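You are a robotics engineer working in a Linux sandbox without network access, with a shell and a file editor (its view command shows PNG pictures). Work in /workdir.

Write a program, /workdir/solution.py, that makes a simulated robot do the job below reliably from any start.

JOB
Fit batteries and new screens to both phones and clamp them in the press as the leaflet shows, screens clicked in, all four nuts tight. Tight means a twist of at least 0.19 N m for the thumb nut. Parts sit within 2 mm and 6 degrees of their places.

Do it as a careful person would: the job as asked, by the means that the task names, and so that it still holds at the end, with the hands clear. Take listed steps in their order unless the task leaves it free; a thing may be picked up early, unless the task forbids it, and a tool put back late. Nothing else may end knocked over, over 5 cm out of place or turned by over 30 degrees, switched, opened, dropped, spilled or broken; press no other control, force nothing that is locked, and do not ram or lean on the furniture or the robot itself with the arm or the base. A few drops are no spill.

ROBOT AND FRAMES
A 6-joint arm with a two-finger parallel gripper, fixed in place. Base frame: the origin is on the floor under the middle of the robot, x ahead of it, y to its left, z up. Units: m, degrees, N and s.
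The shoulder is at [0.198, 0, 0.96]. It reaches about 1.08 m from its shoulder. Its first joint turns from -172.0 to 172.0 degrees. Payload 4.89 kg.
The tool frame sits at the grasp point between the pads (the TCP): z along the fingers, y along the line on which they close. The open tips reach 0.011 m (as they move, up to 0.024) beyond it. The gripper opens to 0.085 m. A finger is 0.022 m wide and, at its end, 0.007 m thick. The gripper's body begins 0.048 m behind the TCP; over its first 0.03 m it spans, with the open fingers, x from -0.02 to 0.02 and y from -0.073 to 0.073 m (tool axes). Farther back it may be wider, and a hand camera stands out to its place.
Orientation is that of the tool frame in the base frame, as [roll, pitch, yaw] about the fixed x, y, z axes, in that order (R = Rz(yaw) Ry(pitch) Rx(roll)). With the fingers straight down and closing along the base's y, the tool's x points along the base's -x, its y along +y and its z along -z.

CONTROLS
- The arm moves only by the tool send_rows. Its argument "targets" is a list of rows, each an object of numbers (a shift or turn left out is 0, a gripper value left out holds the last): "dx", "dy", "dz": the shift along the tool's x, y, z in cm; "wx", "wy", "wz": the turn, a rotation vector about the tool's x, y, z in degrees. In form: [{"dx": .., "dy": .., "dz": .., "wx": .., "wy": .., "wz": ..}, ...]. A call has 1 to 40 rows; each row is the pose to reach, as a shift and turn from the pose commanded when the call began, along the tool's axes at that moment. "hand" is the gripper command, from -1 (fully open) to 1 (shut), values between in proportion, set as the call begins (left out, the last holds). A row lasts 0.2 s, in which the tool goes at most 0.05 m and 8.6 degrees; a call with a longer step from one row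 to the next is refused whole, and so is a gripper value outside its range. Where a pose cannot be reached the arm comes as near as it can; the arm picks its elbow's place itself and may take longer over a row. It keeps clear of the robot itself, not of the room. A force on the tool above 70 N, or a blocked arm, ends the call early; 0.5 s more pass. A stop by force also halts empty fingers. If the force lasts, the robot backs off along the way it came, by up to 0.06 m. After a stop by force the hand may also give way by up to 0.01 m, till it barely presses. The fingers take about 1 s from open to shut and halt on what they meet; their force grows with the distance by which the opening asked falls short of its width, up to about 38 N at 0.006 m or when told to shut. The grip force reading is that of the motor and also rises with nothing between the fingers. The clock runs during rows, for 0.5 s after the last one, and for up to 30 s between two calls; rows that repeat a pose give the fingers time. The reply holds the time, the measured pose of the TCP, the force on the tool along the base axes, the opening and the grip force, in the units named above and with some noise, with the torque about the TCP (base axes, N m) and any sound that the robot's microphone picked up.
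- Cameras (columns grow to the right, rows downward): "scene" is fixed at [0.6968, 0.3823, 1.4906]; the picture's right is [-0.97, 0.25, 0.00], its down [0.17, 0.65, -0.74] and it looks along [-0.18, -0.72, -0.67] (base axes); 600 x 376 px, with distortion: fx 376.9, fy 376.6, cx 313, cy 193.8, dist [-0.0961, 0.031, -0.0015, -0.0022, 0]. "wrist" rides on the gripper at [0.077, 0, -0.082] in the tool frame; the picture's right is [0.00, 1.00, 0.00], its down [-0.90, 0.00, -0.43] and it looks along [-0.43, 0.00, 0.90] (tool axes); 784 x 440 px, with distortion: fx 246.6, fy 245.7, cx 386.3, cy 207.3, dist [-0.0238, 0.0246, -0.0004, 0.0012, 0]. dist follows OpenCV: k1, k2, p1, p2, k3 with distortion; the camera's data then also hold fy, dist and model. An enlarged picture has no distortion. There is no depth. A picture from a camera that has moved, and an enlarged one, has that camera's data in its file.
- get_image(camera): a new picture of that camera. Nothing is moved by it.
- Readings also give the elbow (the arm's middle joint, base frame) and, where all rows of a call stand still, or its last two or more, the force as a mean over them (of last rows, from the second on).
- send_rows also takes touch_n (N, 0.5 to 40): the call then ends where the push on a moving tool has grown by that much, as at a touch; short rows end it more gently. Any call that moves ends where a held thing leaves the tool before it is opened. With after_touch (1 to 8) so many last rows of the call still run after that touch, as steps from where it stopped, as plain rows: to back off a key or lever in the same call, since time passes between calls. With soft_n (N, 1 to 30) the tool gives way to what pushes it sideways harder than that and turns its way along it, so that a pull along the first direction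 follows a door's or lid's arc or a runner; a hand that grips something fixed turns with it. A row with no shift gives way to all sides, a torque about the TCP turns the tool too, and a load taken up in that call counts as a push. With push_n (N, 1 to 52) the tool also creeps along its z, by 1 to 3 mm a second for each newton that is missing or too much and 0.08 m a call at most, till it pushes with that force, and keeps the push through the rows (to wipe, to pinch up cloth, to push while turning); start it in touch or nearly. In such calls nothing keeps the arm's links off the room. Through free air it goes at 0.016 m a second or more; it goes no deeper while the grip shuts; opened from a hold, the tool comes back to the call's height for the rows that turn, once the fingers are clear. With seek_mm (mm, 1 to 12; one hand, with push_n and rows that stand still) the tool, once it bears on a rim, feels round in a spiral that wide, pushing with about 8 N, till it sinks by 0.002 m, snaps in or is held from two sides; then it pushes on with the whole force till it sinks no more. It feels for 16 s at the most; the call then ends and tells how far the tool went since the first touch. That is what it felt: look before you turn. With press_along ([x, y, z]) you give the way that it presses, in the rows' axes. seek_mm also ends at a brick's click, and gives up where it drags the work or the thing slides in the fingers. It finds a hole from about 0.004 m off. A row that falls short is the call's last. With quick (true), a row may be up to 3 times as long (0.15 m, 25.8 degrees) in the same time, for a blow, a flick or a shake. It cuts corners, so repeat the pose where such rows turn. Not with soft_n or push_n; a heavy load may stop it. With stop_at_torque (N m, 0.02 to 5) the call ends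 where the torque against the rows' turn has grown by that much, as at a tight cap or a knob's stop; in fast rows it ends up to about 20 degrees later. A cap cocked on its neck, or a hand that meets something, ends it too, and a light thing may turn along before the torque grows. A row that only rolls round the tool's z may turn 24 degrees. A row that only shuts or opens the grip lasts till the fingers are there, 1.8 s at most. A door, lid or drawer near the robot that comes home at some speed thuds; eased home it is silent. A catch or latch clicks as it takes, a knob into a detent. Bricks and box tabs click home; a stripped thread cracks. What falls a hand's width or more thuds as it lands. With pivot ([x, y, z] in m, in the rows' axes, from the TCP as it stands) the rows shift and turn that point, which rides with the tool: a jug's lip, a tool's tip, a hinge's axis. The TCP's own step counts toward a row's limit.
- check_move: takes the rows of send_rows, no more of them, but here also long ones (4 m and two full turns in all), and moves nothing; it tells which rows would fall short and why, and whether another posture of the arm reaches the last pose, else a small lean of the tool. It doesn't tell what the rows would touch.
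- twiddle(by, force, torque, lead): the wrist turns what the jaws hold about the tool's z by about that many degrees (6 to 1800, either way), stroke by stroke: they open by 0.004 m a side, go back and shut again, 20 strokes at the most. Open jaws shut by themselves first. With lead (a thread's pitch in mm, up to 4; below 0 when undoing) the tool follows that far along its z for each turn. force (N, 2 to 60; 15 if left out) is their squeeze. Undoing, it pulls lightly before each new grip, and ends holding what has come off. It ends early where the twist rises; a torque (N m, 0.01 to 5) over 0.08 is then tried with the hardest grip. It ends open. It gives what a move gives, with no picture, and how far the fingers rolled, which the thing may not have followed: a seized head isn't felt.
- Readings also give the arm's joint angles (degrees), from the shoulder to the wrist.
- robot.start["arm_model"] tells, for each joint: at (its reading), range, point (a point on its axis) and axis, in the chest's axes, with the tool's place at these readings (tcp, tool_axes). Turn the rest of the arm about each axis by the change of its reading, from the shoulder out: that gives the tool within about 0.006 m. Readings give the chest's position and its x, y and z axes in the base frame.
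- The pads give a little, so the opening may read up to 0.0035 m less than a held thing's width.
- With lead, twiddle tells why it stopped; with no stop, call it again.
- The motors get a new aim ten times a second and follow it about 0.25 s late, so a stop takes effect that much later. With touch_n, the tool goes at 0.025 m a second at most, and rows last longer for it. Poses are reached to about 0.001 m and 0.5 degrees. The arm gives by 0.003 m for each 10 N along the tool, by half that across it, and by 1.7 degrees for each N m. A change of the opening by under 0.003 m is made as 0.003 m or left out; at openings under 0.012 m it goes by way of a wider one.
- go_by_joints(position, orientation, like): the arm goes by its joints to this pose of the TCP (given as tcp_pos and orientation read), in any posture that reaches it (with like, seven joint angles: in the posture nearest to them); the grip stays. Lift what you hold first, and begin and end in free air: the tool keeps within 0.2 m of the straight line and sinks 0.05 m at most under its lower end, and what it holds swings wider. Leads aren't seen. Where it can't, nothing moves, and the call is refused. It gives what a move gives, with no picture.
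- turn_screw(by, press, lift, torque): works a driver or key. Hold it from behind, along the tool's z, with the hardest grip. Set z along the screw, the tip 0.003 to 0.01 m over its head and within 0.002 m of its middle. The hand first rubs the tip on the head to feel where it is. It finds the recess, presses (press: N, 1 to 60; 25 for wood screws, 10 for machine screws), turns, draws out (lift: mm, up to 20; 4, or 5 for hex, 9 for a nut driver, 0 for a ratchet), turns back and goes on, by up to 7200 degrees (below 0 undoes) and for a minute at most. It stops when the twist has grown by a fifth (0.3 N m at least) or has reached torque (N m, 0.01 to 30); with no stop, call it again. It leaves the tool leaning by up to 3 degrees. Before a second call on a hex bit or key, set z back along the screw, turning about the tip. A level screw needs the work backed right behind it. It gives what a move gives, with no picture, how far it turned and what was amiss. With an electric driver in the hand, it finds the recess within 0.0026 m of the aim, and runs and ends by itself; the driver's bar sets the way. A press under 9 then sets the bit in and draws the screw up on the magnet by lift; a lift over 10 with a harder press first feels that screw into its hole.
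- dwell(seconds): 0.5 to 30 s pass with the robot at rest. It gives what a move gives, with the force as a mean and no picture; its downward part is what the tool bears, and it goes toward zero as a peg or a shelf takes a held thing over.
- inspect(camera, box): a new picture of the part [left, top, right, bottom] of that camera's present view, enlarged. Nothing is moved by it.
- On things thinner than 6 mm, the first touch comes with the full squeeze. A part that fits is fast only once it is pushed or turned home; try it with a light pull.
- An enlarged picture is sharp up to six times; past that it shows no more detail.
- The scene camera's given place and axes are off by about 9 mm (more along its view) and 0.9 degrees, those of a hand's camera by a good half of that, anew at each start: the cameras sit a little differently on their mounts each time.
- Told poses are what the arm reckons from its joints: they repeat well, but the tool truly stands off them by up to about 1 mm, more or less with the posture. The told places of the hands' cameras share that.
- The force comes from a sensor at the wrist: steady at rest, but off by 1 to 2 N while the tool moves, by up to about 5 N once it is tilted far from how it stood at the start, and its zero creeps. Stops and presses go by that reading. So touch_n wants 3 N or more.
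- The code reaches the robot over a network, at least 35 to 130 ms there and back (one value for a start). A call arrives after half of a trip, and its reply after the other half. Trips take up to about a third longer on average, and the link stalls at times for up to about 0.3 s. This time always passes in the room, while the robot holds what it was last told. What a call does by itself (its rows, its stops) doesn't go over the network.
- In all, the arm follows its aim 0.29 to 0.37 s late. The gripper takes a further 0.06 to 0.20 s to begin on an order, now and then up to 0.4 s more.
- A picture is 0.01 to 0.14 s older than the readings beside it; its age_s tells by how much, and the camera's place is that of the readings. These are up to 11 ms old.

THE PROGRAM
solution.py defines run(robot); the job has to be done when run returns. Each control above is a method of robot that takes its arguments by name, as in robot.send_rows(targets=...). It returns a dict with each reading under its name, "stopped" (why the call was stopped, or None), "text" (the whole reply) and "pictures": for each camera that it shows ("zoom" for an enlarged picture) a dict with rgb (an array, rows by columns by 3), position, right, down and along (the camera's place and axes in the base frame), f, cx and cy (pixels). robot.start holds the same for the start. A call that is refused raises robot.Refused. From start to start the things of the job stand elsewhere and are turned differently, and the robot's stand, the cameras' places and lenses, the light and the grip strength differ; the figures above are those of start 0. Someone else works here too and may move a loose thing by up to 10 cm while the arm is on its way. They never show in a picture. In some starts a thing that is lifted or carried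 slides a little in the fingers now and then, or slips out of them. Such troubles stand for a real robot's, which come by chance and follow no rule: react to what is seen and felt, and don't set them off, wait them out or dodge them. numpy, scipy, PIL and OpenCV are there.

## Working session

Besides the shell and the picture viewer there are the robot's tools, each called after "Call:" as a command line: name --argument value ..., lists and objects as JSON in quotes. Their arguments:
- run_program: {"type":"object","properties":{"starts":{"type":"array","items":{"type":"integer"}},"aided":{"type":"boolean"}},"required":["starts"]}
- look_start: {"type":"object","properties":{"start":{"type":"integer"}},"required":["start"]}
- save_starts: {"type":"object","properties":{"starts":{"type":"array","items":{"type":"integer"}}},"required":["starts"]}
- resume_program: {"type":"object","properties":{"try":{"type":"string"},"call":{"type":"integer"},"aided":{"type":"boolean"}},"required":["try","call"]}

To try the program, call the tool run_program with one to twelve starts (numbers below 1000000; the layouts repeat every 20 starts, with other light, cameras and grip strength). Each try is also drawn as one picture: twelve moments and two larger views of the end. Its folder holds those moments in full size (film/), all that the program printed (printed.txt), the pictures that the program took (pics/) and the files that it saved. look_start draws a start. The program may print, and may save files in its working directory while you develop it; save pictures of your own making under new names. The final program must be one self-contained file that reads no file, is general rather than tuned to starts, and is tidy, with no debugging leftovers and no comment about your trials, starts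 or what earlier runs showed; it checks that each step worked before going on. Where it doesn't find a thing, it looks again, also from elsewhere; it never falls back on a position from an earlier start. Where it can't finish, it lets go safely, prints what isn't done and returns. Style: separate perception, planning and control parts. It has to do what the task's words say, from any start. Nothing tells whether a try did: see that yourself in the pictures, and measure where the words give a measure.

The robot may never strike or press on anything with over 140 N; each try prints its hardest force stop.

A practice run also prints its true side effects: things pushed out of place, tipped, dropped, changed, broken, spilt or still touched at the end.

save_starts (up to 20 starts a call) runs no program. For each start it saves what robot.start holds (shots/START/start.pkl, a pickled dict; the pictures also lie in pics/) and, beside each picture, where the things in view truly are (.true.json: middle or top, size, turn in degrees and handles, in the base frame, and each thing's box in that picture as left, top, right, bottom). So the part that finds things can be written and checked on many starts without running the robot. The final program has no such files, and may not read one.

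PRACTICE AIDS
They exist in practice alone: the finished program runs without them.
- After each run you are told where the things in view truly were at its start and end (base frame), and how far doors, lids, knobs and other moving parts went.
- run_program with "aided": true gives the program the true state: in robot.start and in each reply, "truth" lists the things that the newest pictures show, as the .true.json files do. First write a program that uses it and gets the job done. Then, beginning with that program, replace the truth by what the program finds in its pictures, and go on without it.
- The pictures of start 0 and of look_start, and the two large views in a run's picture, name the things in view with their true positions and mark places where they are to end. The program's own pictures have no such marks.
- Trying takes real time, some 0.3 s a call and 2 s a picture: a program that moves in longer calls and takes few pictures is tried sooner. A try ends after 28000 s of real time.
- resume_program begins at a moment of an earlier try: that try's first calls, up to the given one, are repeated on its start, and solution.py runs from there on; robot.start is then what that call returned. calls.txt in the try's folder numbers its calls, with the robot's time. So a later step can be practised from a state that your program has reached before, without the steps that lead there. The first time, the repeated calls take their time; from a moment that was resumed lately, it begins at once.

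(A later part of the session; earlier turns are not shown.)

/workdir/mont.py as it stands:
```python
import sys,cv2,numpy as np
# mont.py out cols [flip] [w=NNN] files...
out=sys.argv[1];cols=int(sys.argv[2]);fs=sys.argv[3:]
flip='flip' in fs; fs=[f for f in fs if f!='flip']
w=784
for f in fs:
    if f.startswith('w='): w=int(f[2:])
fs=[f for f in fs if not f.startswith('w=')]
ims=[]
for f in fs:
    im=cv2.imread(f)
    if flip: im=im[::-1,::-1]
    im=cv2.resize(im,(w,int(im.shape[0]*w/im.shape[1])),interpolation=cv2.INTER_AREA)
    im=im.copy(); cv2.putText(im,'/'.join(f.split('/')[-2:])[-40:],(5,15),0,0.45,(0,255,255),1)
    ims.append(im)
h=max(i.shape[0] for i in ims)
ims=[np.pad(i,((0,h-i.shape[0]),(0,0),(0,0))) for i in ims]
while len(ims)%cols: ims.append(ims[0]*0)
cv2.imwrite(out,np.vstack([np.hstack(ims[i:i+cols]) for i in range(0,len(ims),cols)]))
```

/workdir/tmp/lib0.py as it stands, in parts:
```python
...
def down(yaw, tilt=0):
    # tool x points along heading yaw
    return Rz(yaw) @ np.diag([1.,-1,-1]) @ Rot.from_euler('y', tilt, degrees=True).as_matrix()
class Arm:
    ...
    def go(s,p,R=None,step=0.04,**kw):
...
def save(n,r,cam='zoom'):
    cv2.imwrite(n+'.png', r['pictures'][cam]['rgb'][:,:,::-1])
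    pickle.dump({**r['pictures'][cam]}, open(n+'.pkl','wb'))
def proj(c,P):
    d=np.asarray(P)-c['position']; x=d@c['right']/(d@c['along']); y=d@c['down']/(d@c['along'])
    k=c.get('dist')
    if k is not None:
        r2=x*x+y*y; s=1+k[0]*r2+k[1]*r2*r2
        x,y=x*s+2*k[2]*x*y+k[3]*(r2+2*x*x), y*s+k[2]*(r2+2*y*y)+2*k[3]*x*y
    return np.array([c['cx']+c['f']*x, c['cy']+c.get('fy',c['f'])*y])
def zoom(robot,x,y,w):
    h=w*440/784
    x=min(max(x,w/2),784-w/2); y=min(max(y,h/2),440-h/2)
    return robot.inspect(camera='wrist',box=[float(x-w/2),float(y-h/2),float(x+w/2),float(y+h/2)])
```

View /workdir/tmp/a.png

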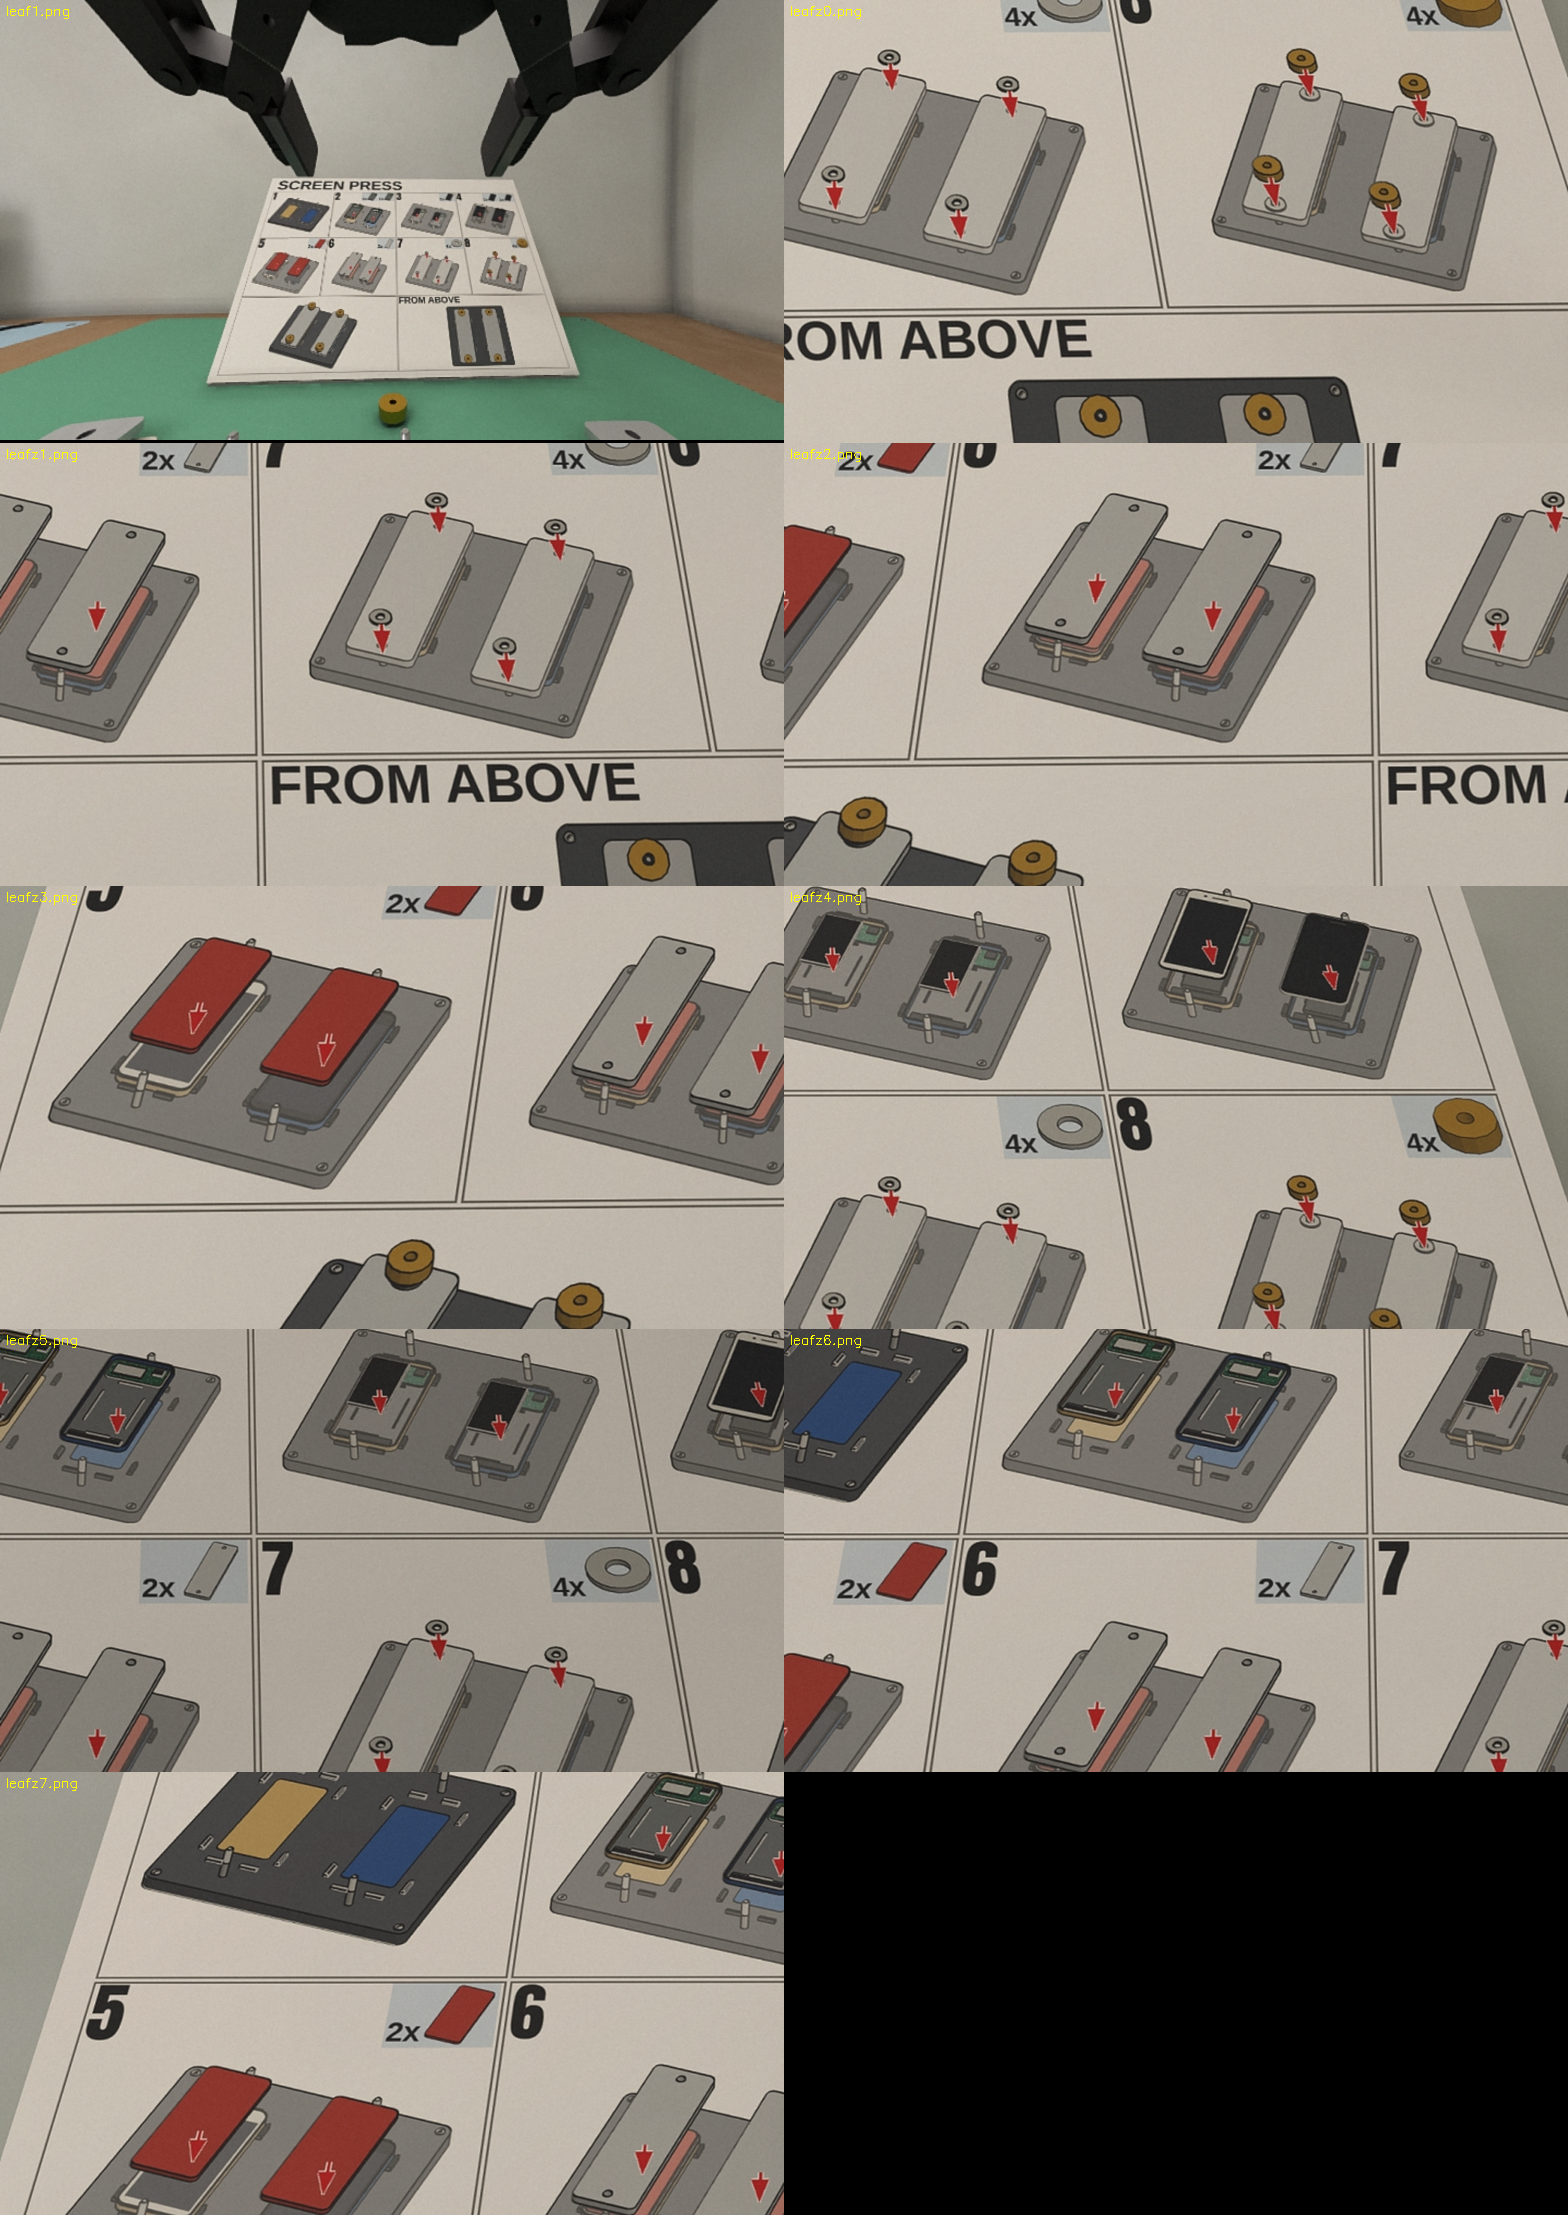

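View /workdir/tmp/b.png

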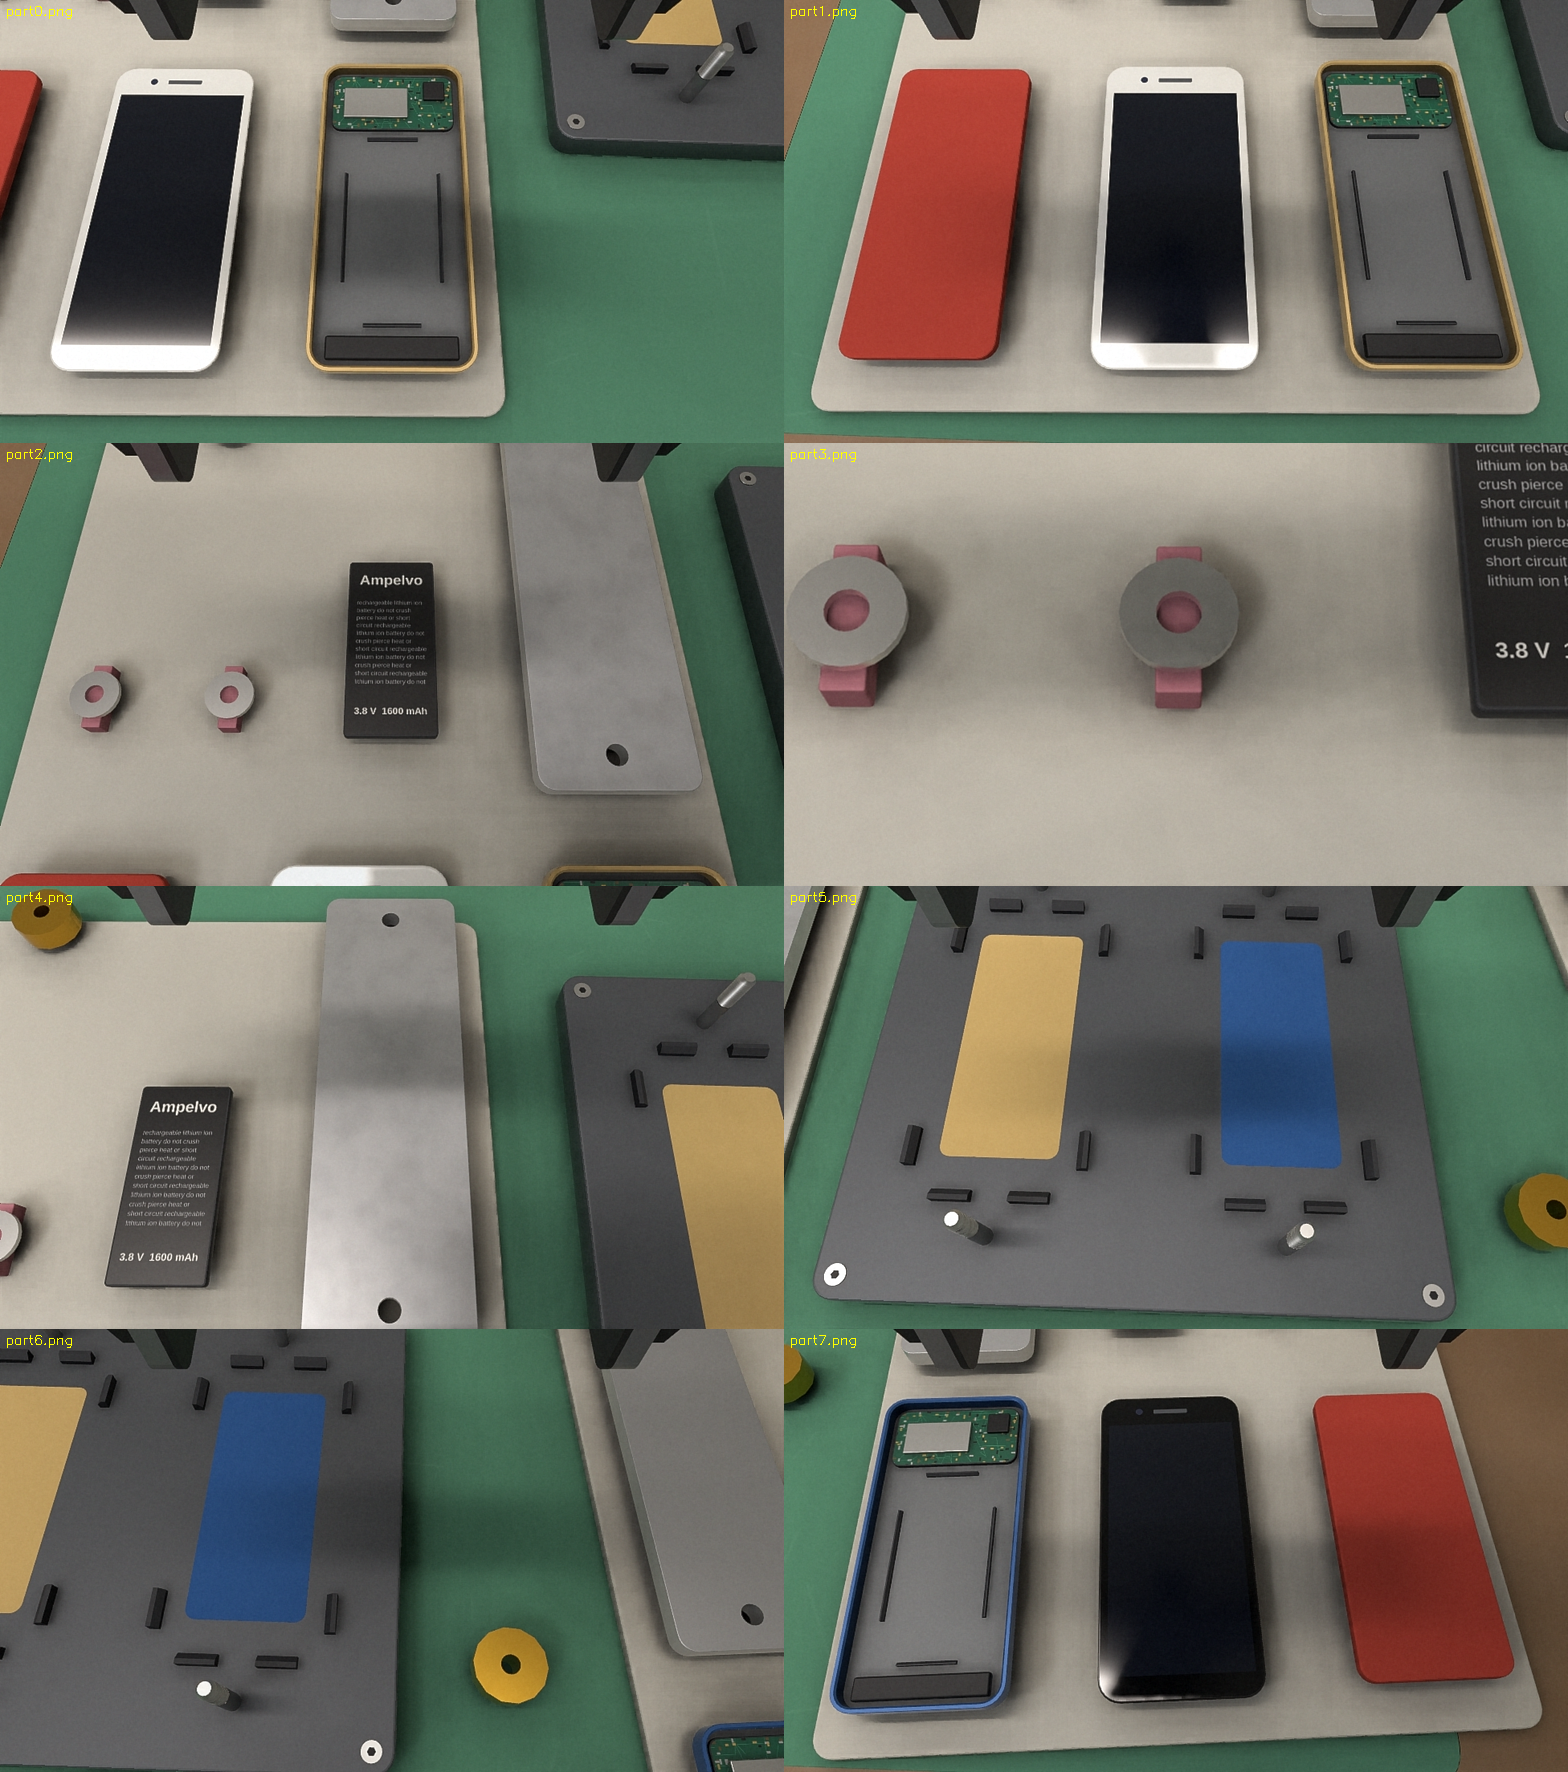

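View /workdir/tmp/c.png

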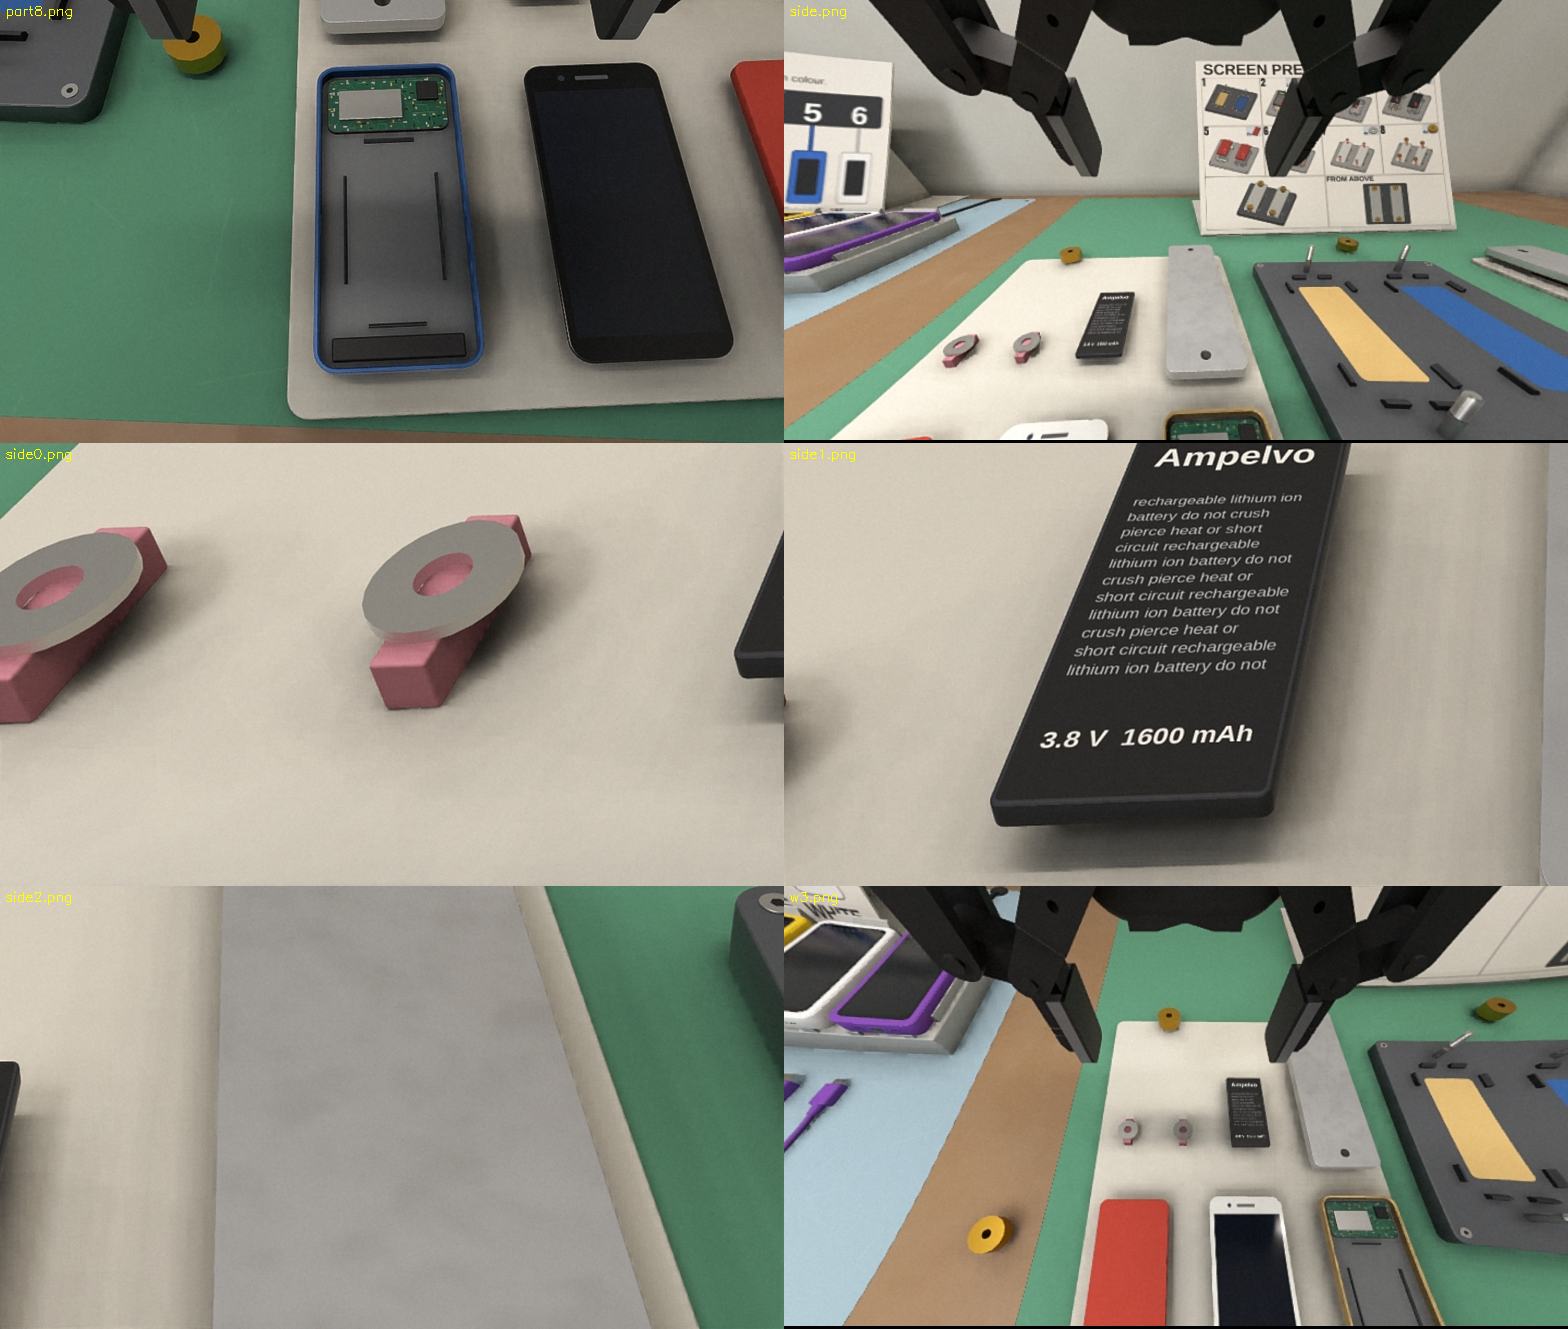

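```bash
cd /workdir; cat >> tmp/lib0.py <<'E'
CAM=np.array([0.077,0,-0.082]); ALONG=np.array([-0.4317,0,0.902])
def lookpose(P,yaw,tilt,dist,off=12):
    R=down(yaw,tilt)
    ray=Rot.from_euler('y',off,degrees=True).apply(ALONG)
    return np.array(P)-R@(CAM+ray*dist),R
def shoot(a,name,P,yaw,tilt,dist,span,off=12):
    p,R=lookpose(P,yaw,tilt,dist,off)
    r=a.go(p,R)
    r=a.r.dwell(seconds=0.5); a.last=r
    c=dict(position=a.p+a.R@CAM,right=a.R[:,1],along=a.R@ALONG,down=a.R@np.array([-0.902,0,-0.4317]),f=246.6,cx=386.3,cy=207.3)
    x,y=proj(c,P)
    z=zoom(a.r,x,y,max(60,min(784,246.6*span/dist)))
    z['pictures']['zoom']['tcp']=a.p; z['pictures']['zoom']['R']=a.R;z['pictures']['zoom']['q']=r['joint angles']
    save(name,z)
E
cat tmp/lib0.py > solution.py; cat >> solution.py <<'E'
def run(robot):
    a=Arm(robot)
    r=a.go([0.55,-0.45,1.0],down(135))
    P=[0.55,-0.485,0.756]
    i=0
    for yaw,tilt,dist in [(135,0,0.26),(135,0,0.20),(135,15,0.3),(135,-20,0.24),(90,0,0.24),(45,0,0.24),(45,-20,0.24),(45,15,0.24),(180,0,0.24),(225,0,0.24),(225,-20,0.24),(225,15,0.24),(135,0,0.26)]:
        shoot(a,f'press{i}',P,yaw,tilt,dist,0.42); i+=1
    for n,P in [('body',[0.619, -0.244, 0.756]),('scr',[0.679, -0.18, 0.754]),('plate',[0.746, -0.365, 0.757]),('bat',[0.774, -0.284, 0.755])]:
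        for i,(yaw,tilt,dist) in enumerate([(137,10,0.2),(137,-30,0.18),(47,10,0.2),(47,-35,0.18)]):
            shoot(a,f'{n}{i}',P,yaw,tilt,dist,0.3 if n=='plate' else 0.2)
    a.go([0.55,-0.35,0.95],down(135))
    # touch the press top between the bays with several gaps
    P=np.array([0.49,-0.385,0.80])
    for h in [-1,-0.6,-0.4,-0.2,0,0.2,0.4,0.6,0.8,1.0]:
        a.go(P,down(135),hand=h)
        a.last=robot.dwell(seconds=1.0)
        a.go(P-[0,0,0.025])
        a.last=robot.dwell(seconds=0.5); f0=a.last['wrist_force']
        r=a.go(P-[0,0,0.06],step=0.001,touch_n=4)
        a.last=robot.dwell(seconds=0.5)
        print(h,r['stopped'],r['tcp_pos'],r['wrist_force'],a.last['tcp_pos'],a.last['wrist_force'],f0,a.last['finger_gap'])
    print(r['text'])
    a.go(P,down(135))
E
```

```text
(no output)
```

Call:
run_program --starts '[0]' --aided true

```text
start 0: the program ran to its end; ended at 217 s after 150 calls; force stops 0; side effects: none; picture: runs/006_start0/film.png
truly, at the start (base frame, m): gold phone body middle [0.619, -0.244, 0.756], turned -133.0 degrees; slim battery middle [0.774, -0.284, 0.755], turned -133.0 degrees; silicone pad middle [0.74, -0.116, 0.755], turned -133.0 degrees; press plate middle [0.746, -0.365, 0.757], turned -133.0 degrees; washer middle [0.801, -0.226, 0.754], turned -133.0 degrees; washer middle [0.835, -0.19, 0.754], turned -133.0 degrees; blue phone body middle [0.32, -0.531, 0.756], turned -131.0 degrees; slim battery middle [0.375, -0.681, 0.755], turned -131.0 degrees; silicone pad middle [0.205, -0.664, 0.755], turned -131.0 degrees; press plate middle [0.453, -0.645, 0.757], turned -131.0 degrees; washer middle [0.321, -0.714, 0.754], turned -131.0 degrees; washer middle [0.288, -0.752,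 0.754], turned -131.0 degrees; white screen middle [0.679, -0.18, 0.754], turned -133.0 degrees; thumb nut middle [0.912, -0.31, 0.752], turned 81.0 degrees; thumb nut middle [0.84, -0.059, 0.747], turned -150.0 degrees; black screen middle [0.263, -0.598, 0.754], turned -131.0 degrees
truly, at the end (base frame, m): gold phone body middle [0.619, -0.244, 0.756], turned -133.0 degrees; slim battery middle [0.774, -0.284, 0.755], turned -133.0 degrees; silicone pad middle [0.74, -0.116, 0.755], turned -133.0 degrees; press plate middle [0.746, -0.365, 0.757], turned -133.0 degrees; washer middle [0.801, -0.226, 0.754], turned -133.0 degrees; washer middle [0.835, -0.19, 0.754], turned -133.0 degrees; blue phone body middle [0.32, -0.531, 0.756], turned -131.0 degrees; slim battery middle [0.375, -0.681, 0.755], turned -131.0 degrees; silicone pad middle [0.205, -0.664, 0.755], turned -131.0 degrees; press plate middle [0.453, -0.645, 0.757], turned -131.0 degrees; washer middle [0.321, -0.714, 0.754], turned -131.0 degrees; washer middle [0.288, -0.752, 0.754], turned -131.0 degrees; white screen middle [0.679, -0.18, 0.754], turned -133.0 degrees; thumb nut middle [0.912, -0.31, 0.752], turned 81.0 degrees; thumb nut middle [0.84, -0.059, 0.747], turned -150.0 degrees; black screen middle [0.263, -0.598, 0.754], turned -131.0 degrees
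l got [0.49, -0.3849, 0.759] [0.3, 0.2, 0.2] [0.49, -0.3849, 0.759] [0.2, 0.3, 0.2] [1.1, 0.4, 0.5] 0.0592
-0.2 stopped in row 16: the force on the tool changed by as much as was asked; the commanded pose now lies on the row's line, as far along as the tool got [0.4899, -0.3849, 0.7605] [0.7, 0.3, 0.4] [0.4899, -0.3849, 0.7605] [0.9, 0.4, 0.2] [0.5, 0.0, 0.7] 0.0513
0 stopped in row 14: the force on the tool changed by as much as was asked; the commanded pose now lies on the row's line, as far along as the tool got [0.4903, -0.385, 0.7623] [-0.3, 0.1, 0.5] [0.4903, -0.385, 0.7623] [0.1, 0.2, 0.5] [0.2, 0.4, 0.4] 0.0423
0.2 stopped in row 14: the force on the tool changed by as much as was asked; the commanded pose now lies on the row's line, as far along as the tool got [0.4897, -0.3853, 0.763] [0.7, -0.1, 0.6] [0.4898, -0.3853, 0.763] [0.9, 0.0, 0.4] [0.2, 0.9, 0.2] 0.0345
0.4 stopped in row 13: the force on the tool changed by as much as was asked; the commanded pose now lies on the row's line, as far along as the tool got [0.4902, -0.3851, 0.7637] [0.4, 0.5, 0.4] [0.4902, -0.3851, 0.7637] [0.1, 0.5, 0.4] [0.9, 0.2, 0.6] 0.0252
0.6 stopped in row 13: the force on the tool changed by as much as was asked; the commanded pose now lies on the row's line, as far along as the tool got [0.4903, -0.3852, 0.7643] [0.8, -0.1, 0.5] [0.4903, -0.3852, 0.7643] [0.8, 0.0, 0.1] [0.3, 0.3, 0.4] 0.0171
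0.8 stopped in row 14: the force on the tool changed by as much as was asked; the commanded pose now lies on the row's line, as far along as the tool got [0.4898, -0.3852, 0.7642] [1.1, 0.5, 0.8] [0.4898, -0.3852, 0.7642] [1.2, 0.6, 0.8] [0.1, 0.2, -0.3] 0.0087
1.0 stopped in row 13: the force on the tool changed by as much as was asked; the commanded pose now lies on the row's line, as far along as the tool got [0.4907, -0.3851, 0.764] [0.3, 0.4, 0.6] [0.4907, -0.3851, 0.764] [0.6, 0.3, 0.8] [0.1, 0.2, 0.0] 0.0
clock: 215.1
tcp_pos: [0.4907, -0.3851, 0.764]
orientation: [179.9, -0.3, 134.7]
wrist_force: [0.3, 0.4, 0.6]
ft_torque: [-0.05, 0.05, 0.0]
finger_gap: 0.0
grip_force: 31.0
joint angles: [-55.2, 32.3, 0.0, 110.6, 142.6, 90.0, -9.9]
elbow: [0.1951, -0.1822, 1.319]
joints allow a turn about the tool's z of: [180.0, -160.0]
chest position: [0.0, 0.0, 0.9599]
chest axes: [[1.0, 0.0, 0.0], [0.0, 1.0, 0.0], [0.0, 0.0, 1.0]]
stopped in row 13: the force on the tool changed by as much as was asked; the commanded pose now lies on the row's line, as far along as the tool got
```

```bash
cd /workdir; head -12 runs/006_start0/printed.txt | cut -c1-400; cd runs/006_start0; python3 ../../mont.py /workdir/tmp/a.png 3 w=600 press?.png press1?.png;  python3 ../../mont.py /workdir/tmp/b.png 2 body?.png scr[13].png plate[13].png
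```

```text
-1 stopped in row 27: the force on the tool changed by as much as was asked; the commanded pose now lies on the row's line, as far along as the tool got [0.49, -0.3853, 0.751] [0.1, 0.4, 1.1] [0.49, -0.3853, 0.751] [0.4, 0.4, 1.2] [0.1, -0.2, 0.1] 0.0853
-0.6 stopped in row 21: the force on the tool changed by as much as was asked; the commanded pose now lies on the row's line, as far along as the tool got [0.4899, -0.3851, 0.7568] [0.3, 0.8, 1.2] [0.4899, -0.385, 0.7568] [0.3, 1.0, 1.2] [0.8, 0.4, 0.1] 0.0684
-0.4 stopped in row 20: the force on the tool changed by as much as was asked; the commanded pose now lies on the row's line, as far along as the tool got [0.49, -0.3849, 0.759] [0.3, 0.2, 0.2] [0.49, -0.3849, 0.759] [0.2, 0.3, 0.2] [1.1, 0.4, 0.5] 0.0592
-0.2 stopped in row 16: the force on the tool changed by as much as was asked; the commanded pose now lies on the row's line, as far along as the tool got [0.4899, -0.3849, 0.7605] [0.7, 0.3, 0.4] [0.4899, -0.3849, 0.7605] [0.9, 0.4, 0.2] [0.5, 0.0, 0.7] 0.0513
0 stopped in row 14: the force on the tool changed by as much as was asked; the commanded pose now lies on the row's line, as far along as the tool got [0.4903, -0.385, 0.7623] [-0.3, 0.1, 0.5] [0.4903, -0.385, 0.7623] [0.1, 0.2, 0.5] [0.2, 0.4, 0.4] 0.0423
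0.2 stopped in row 14: the force on the tool changed by as much as was asked; the commanded pose now lies on the row's line, as far along as the tool got [0.4897, -0.3853, 0.763] [0.7, -0.1, 0.6] [0.4898, -0.3853, 0.763] [0.9, 0.0, 0.4] [0.2, 0.9, 0.2] 0.0345
0.4 stopped in row 13: the force on the tool changed by as much as was asked; the commanded pose now lies on the row's line, as far along as the tool got [0.4902, -0.3851, 0.7637] [0.4, 0.5, 0.4] [0.4902, -0.3851, 0.7637] [0.1, 0.5, 0.4] [0.9, 0.2, 0.6] 0.0252
0.6 stopped in row 13: the force on the tool changed by as much as was asked; the commanded pose now lies on the row's line, as far along as the tool got [0.4903, -0.3852, 0.7643] [0.8, -0.1, 0.5] [0.4903, -0.3852, 0.7643] [0.8, 0.0, 0.1] [0.3, 0.3, 0.4] 0.0171
0.8 stopped in row 14: the force on the tool changed by as much as was asked; the commanded pose now lies on the row's line, as far along as the tool got [0.4898, -0.3852, 0.7642] [1.1, 0.5, 0.8] [0.4898, -0.3852, 0.7642] [1.2, 0.6, 0.8] [0.1, 0.2, -0.3] 0.0087
1.0 stopped in row 13: the force on the tool changed by as much as was asked; the commanded pose now lies on the row's line, as far along as the tool got [0.4907, -0.3851, 0.764] [0.3, 0.4, 0.6] [0.4907, -0.3851, 0.764] [0.6, 0.3, 0.8] [0.1, 0.2, 0.0] 0.0
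clock: 215.1
tcp_pos: [0.4907, -0.3851, 0.764]
```

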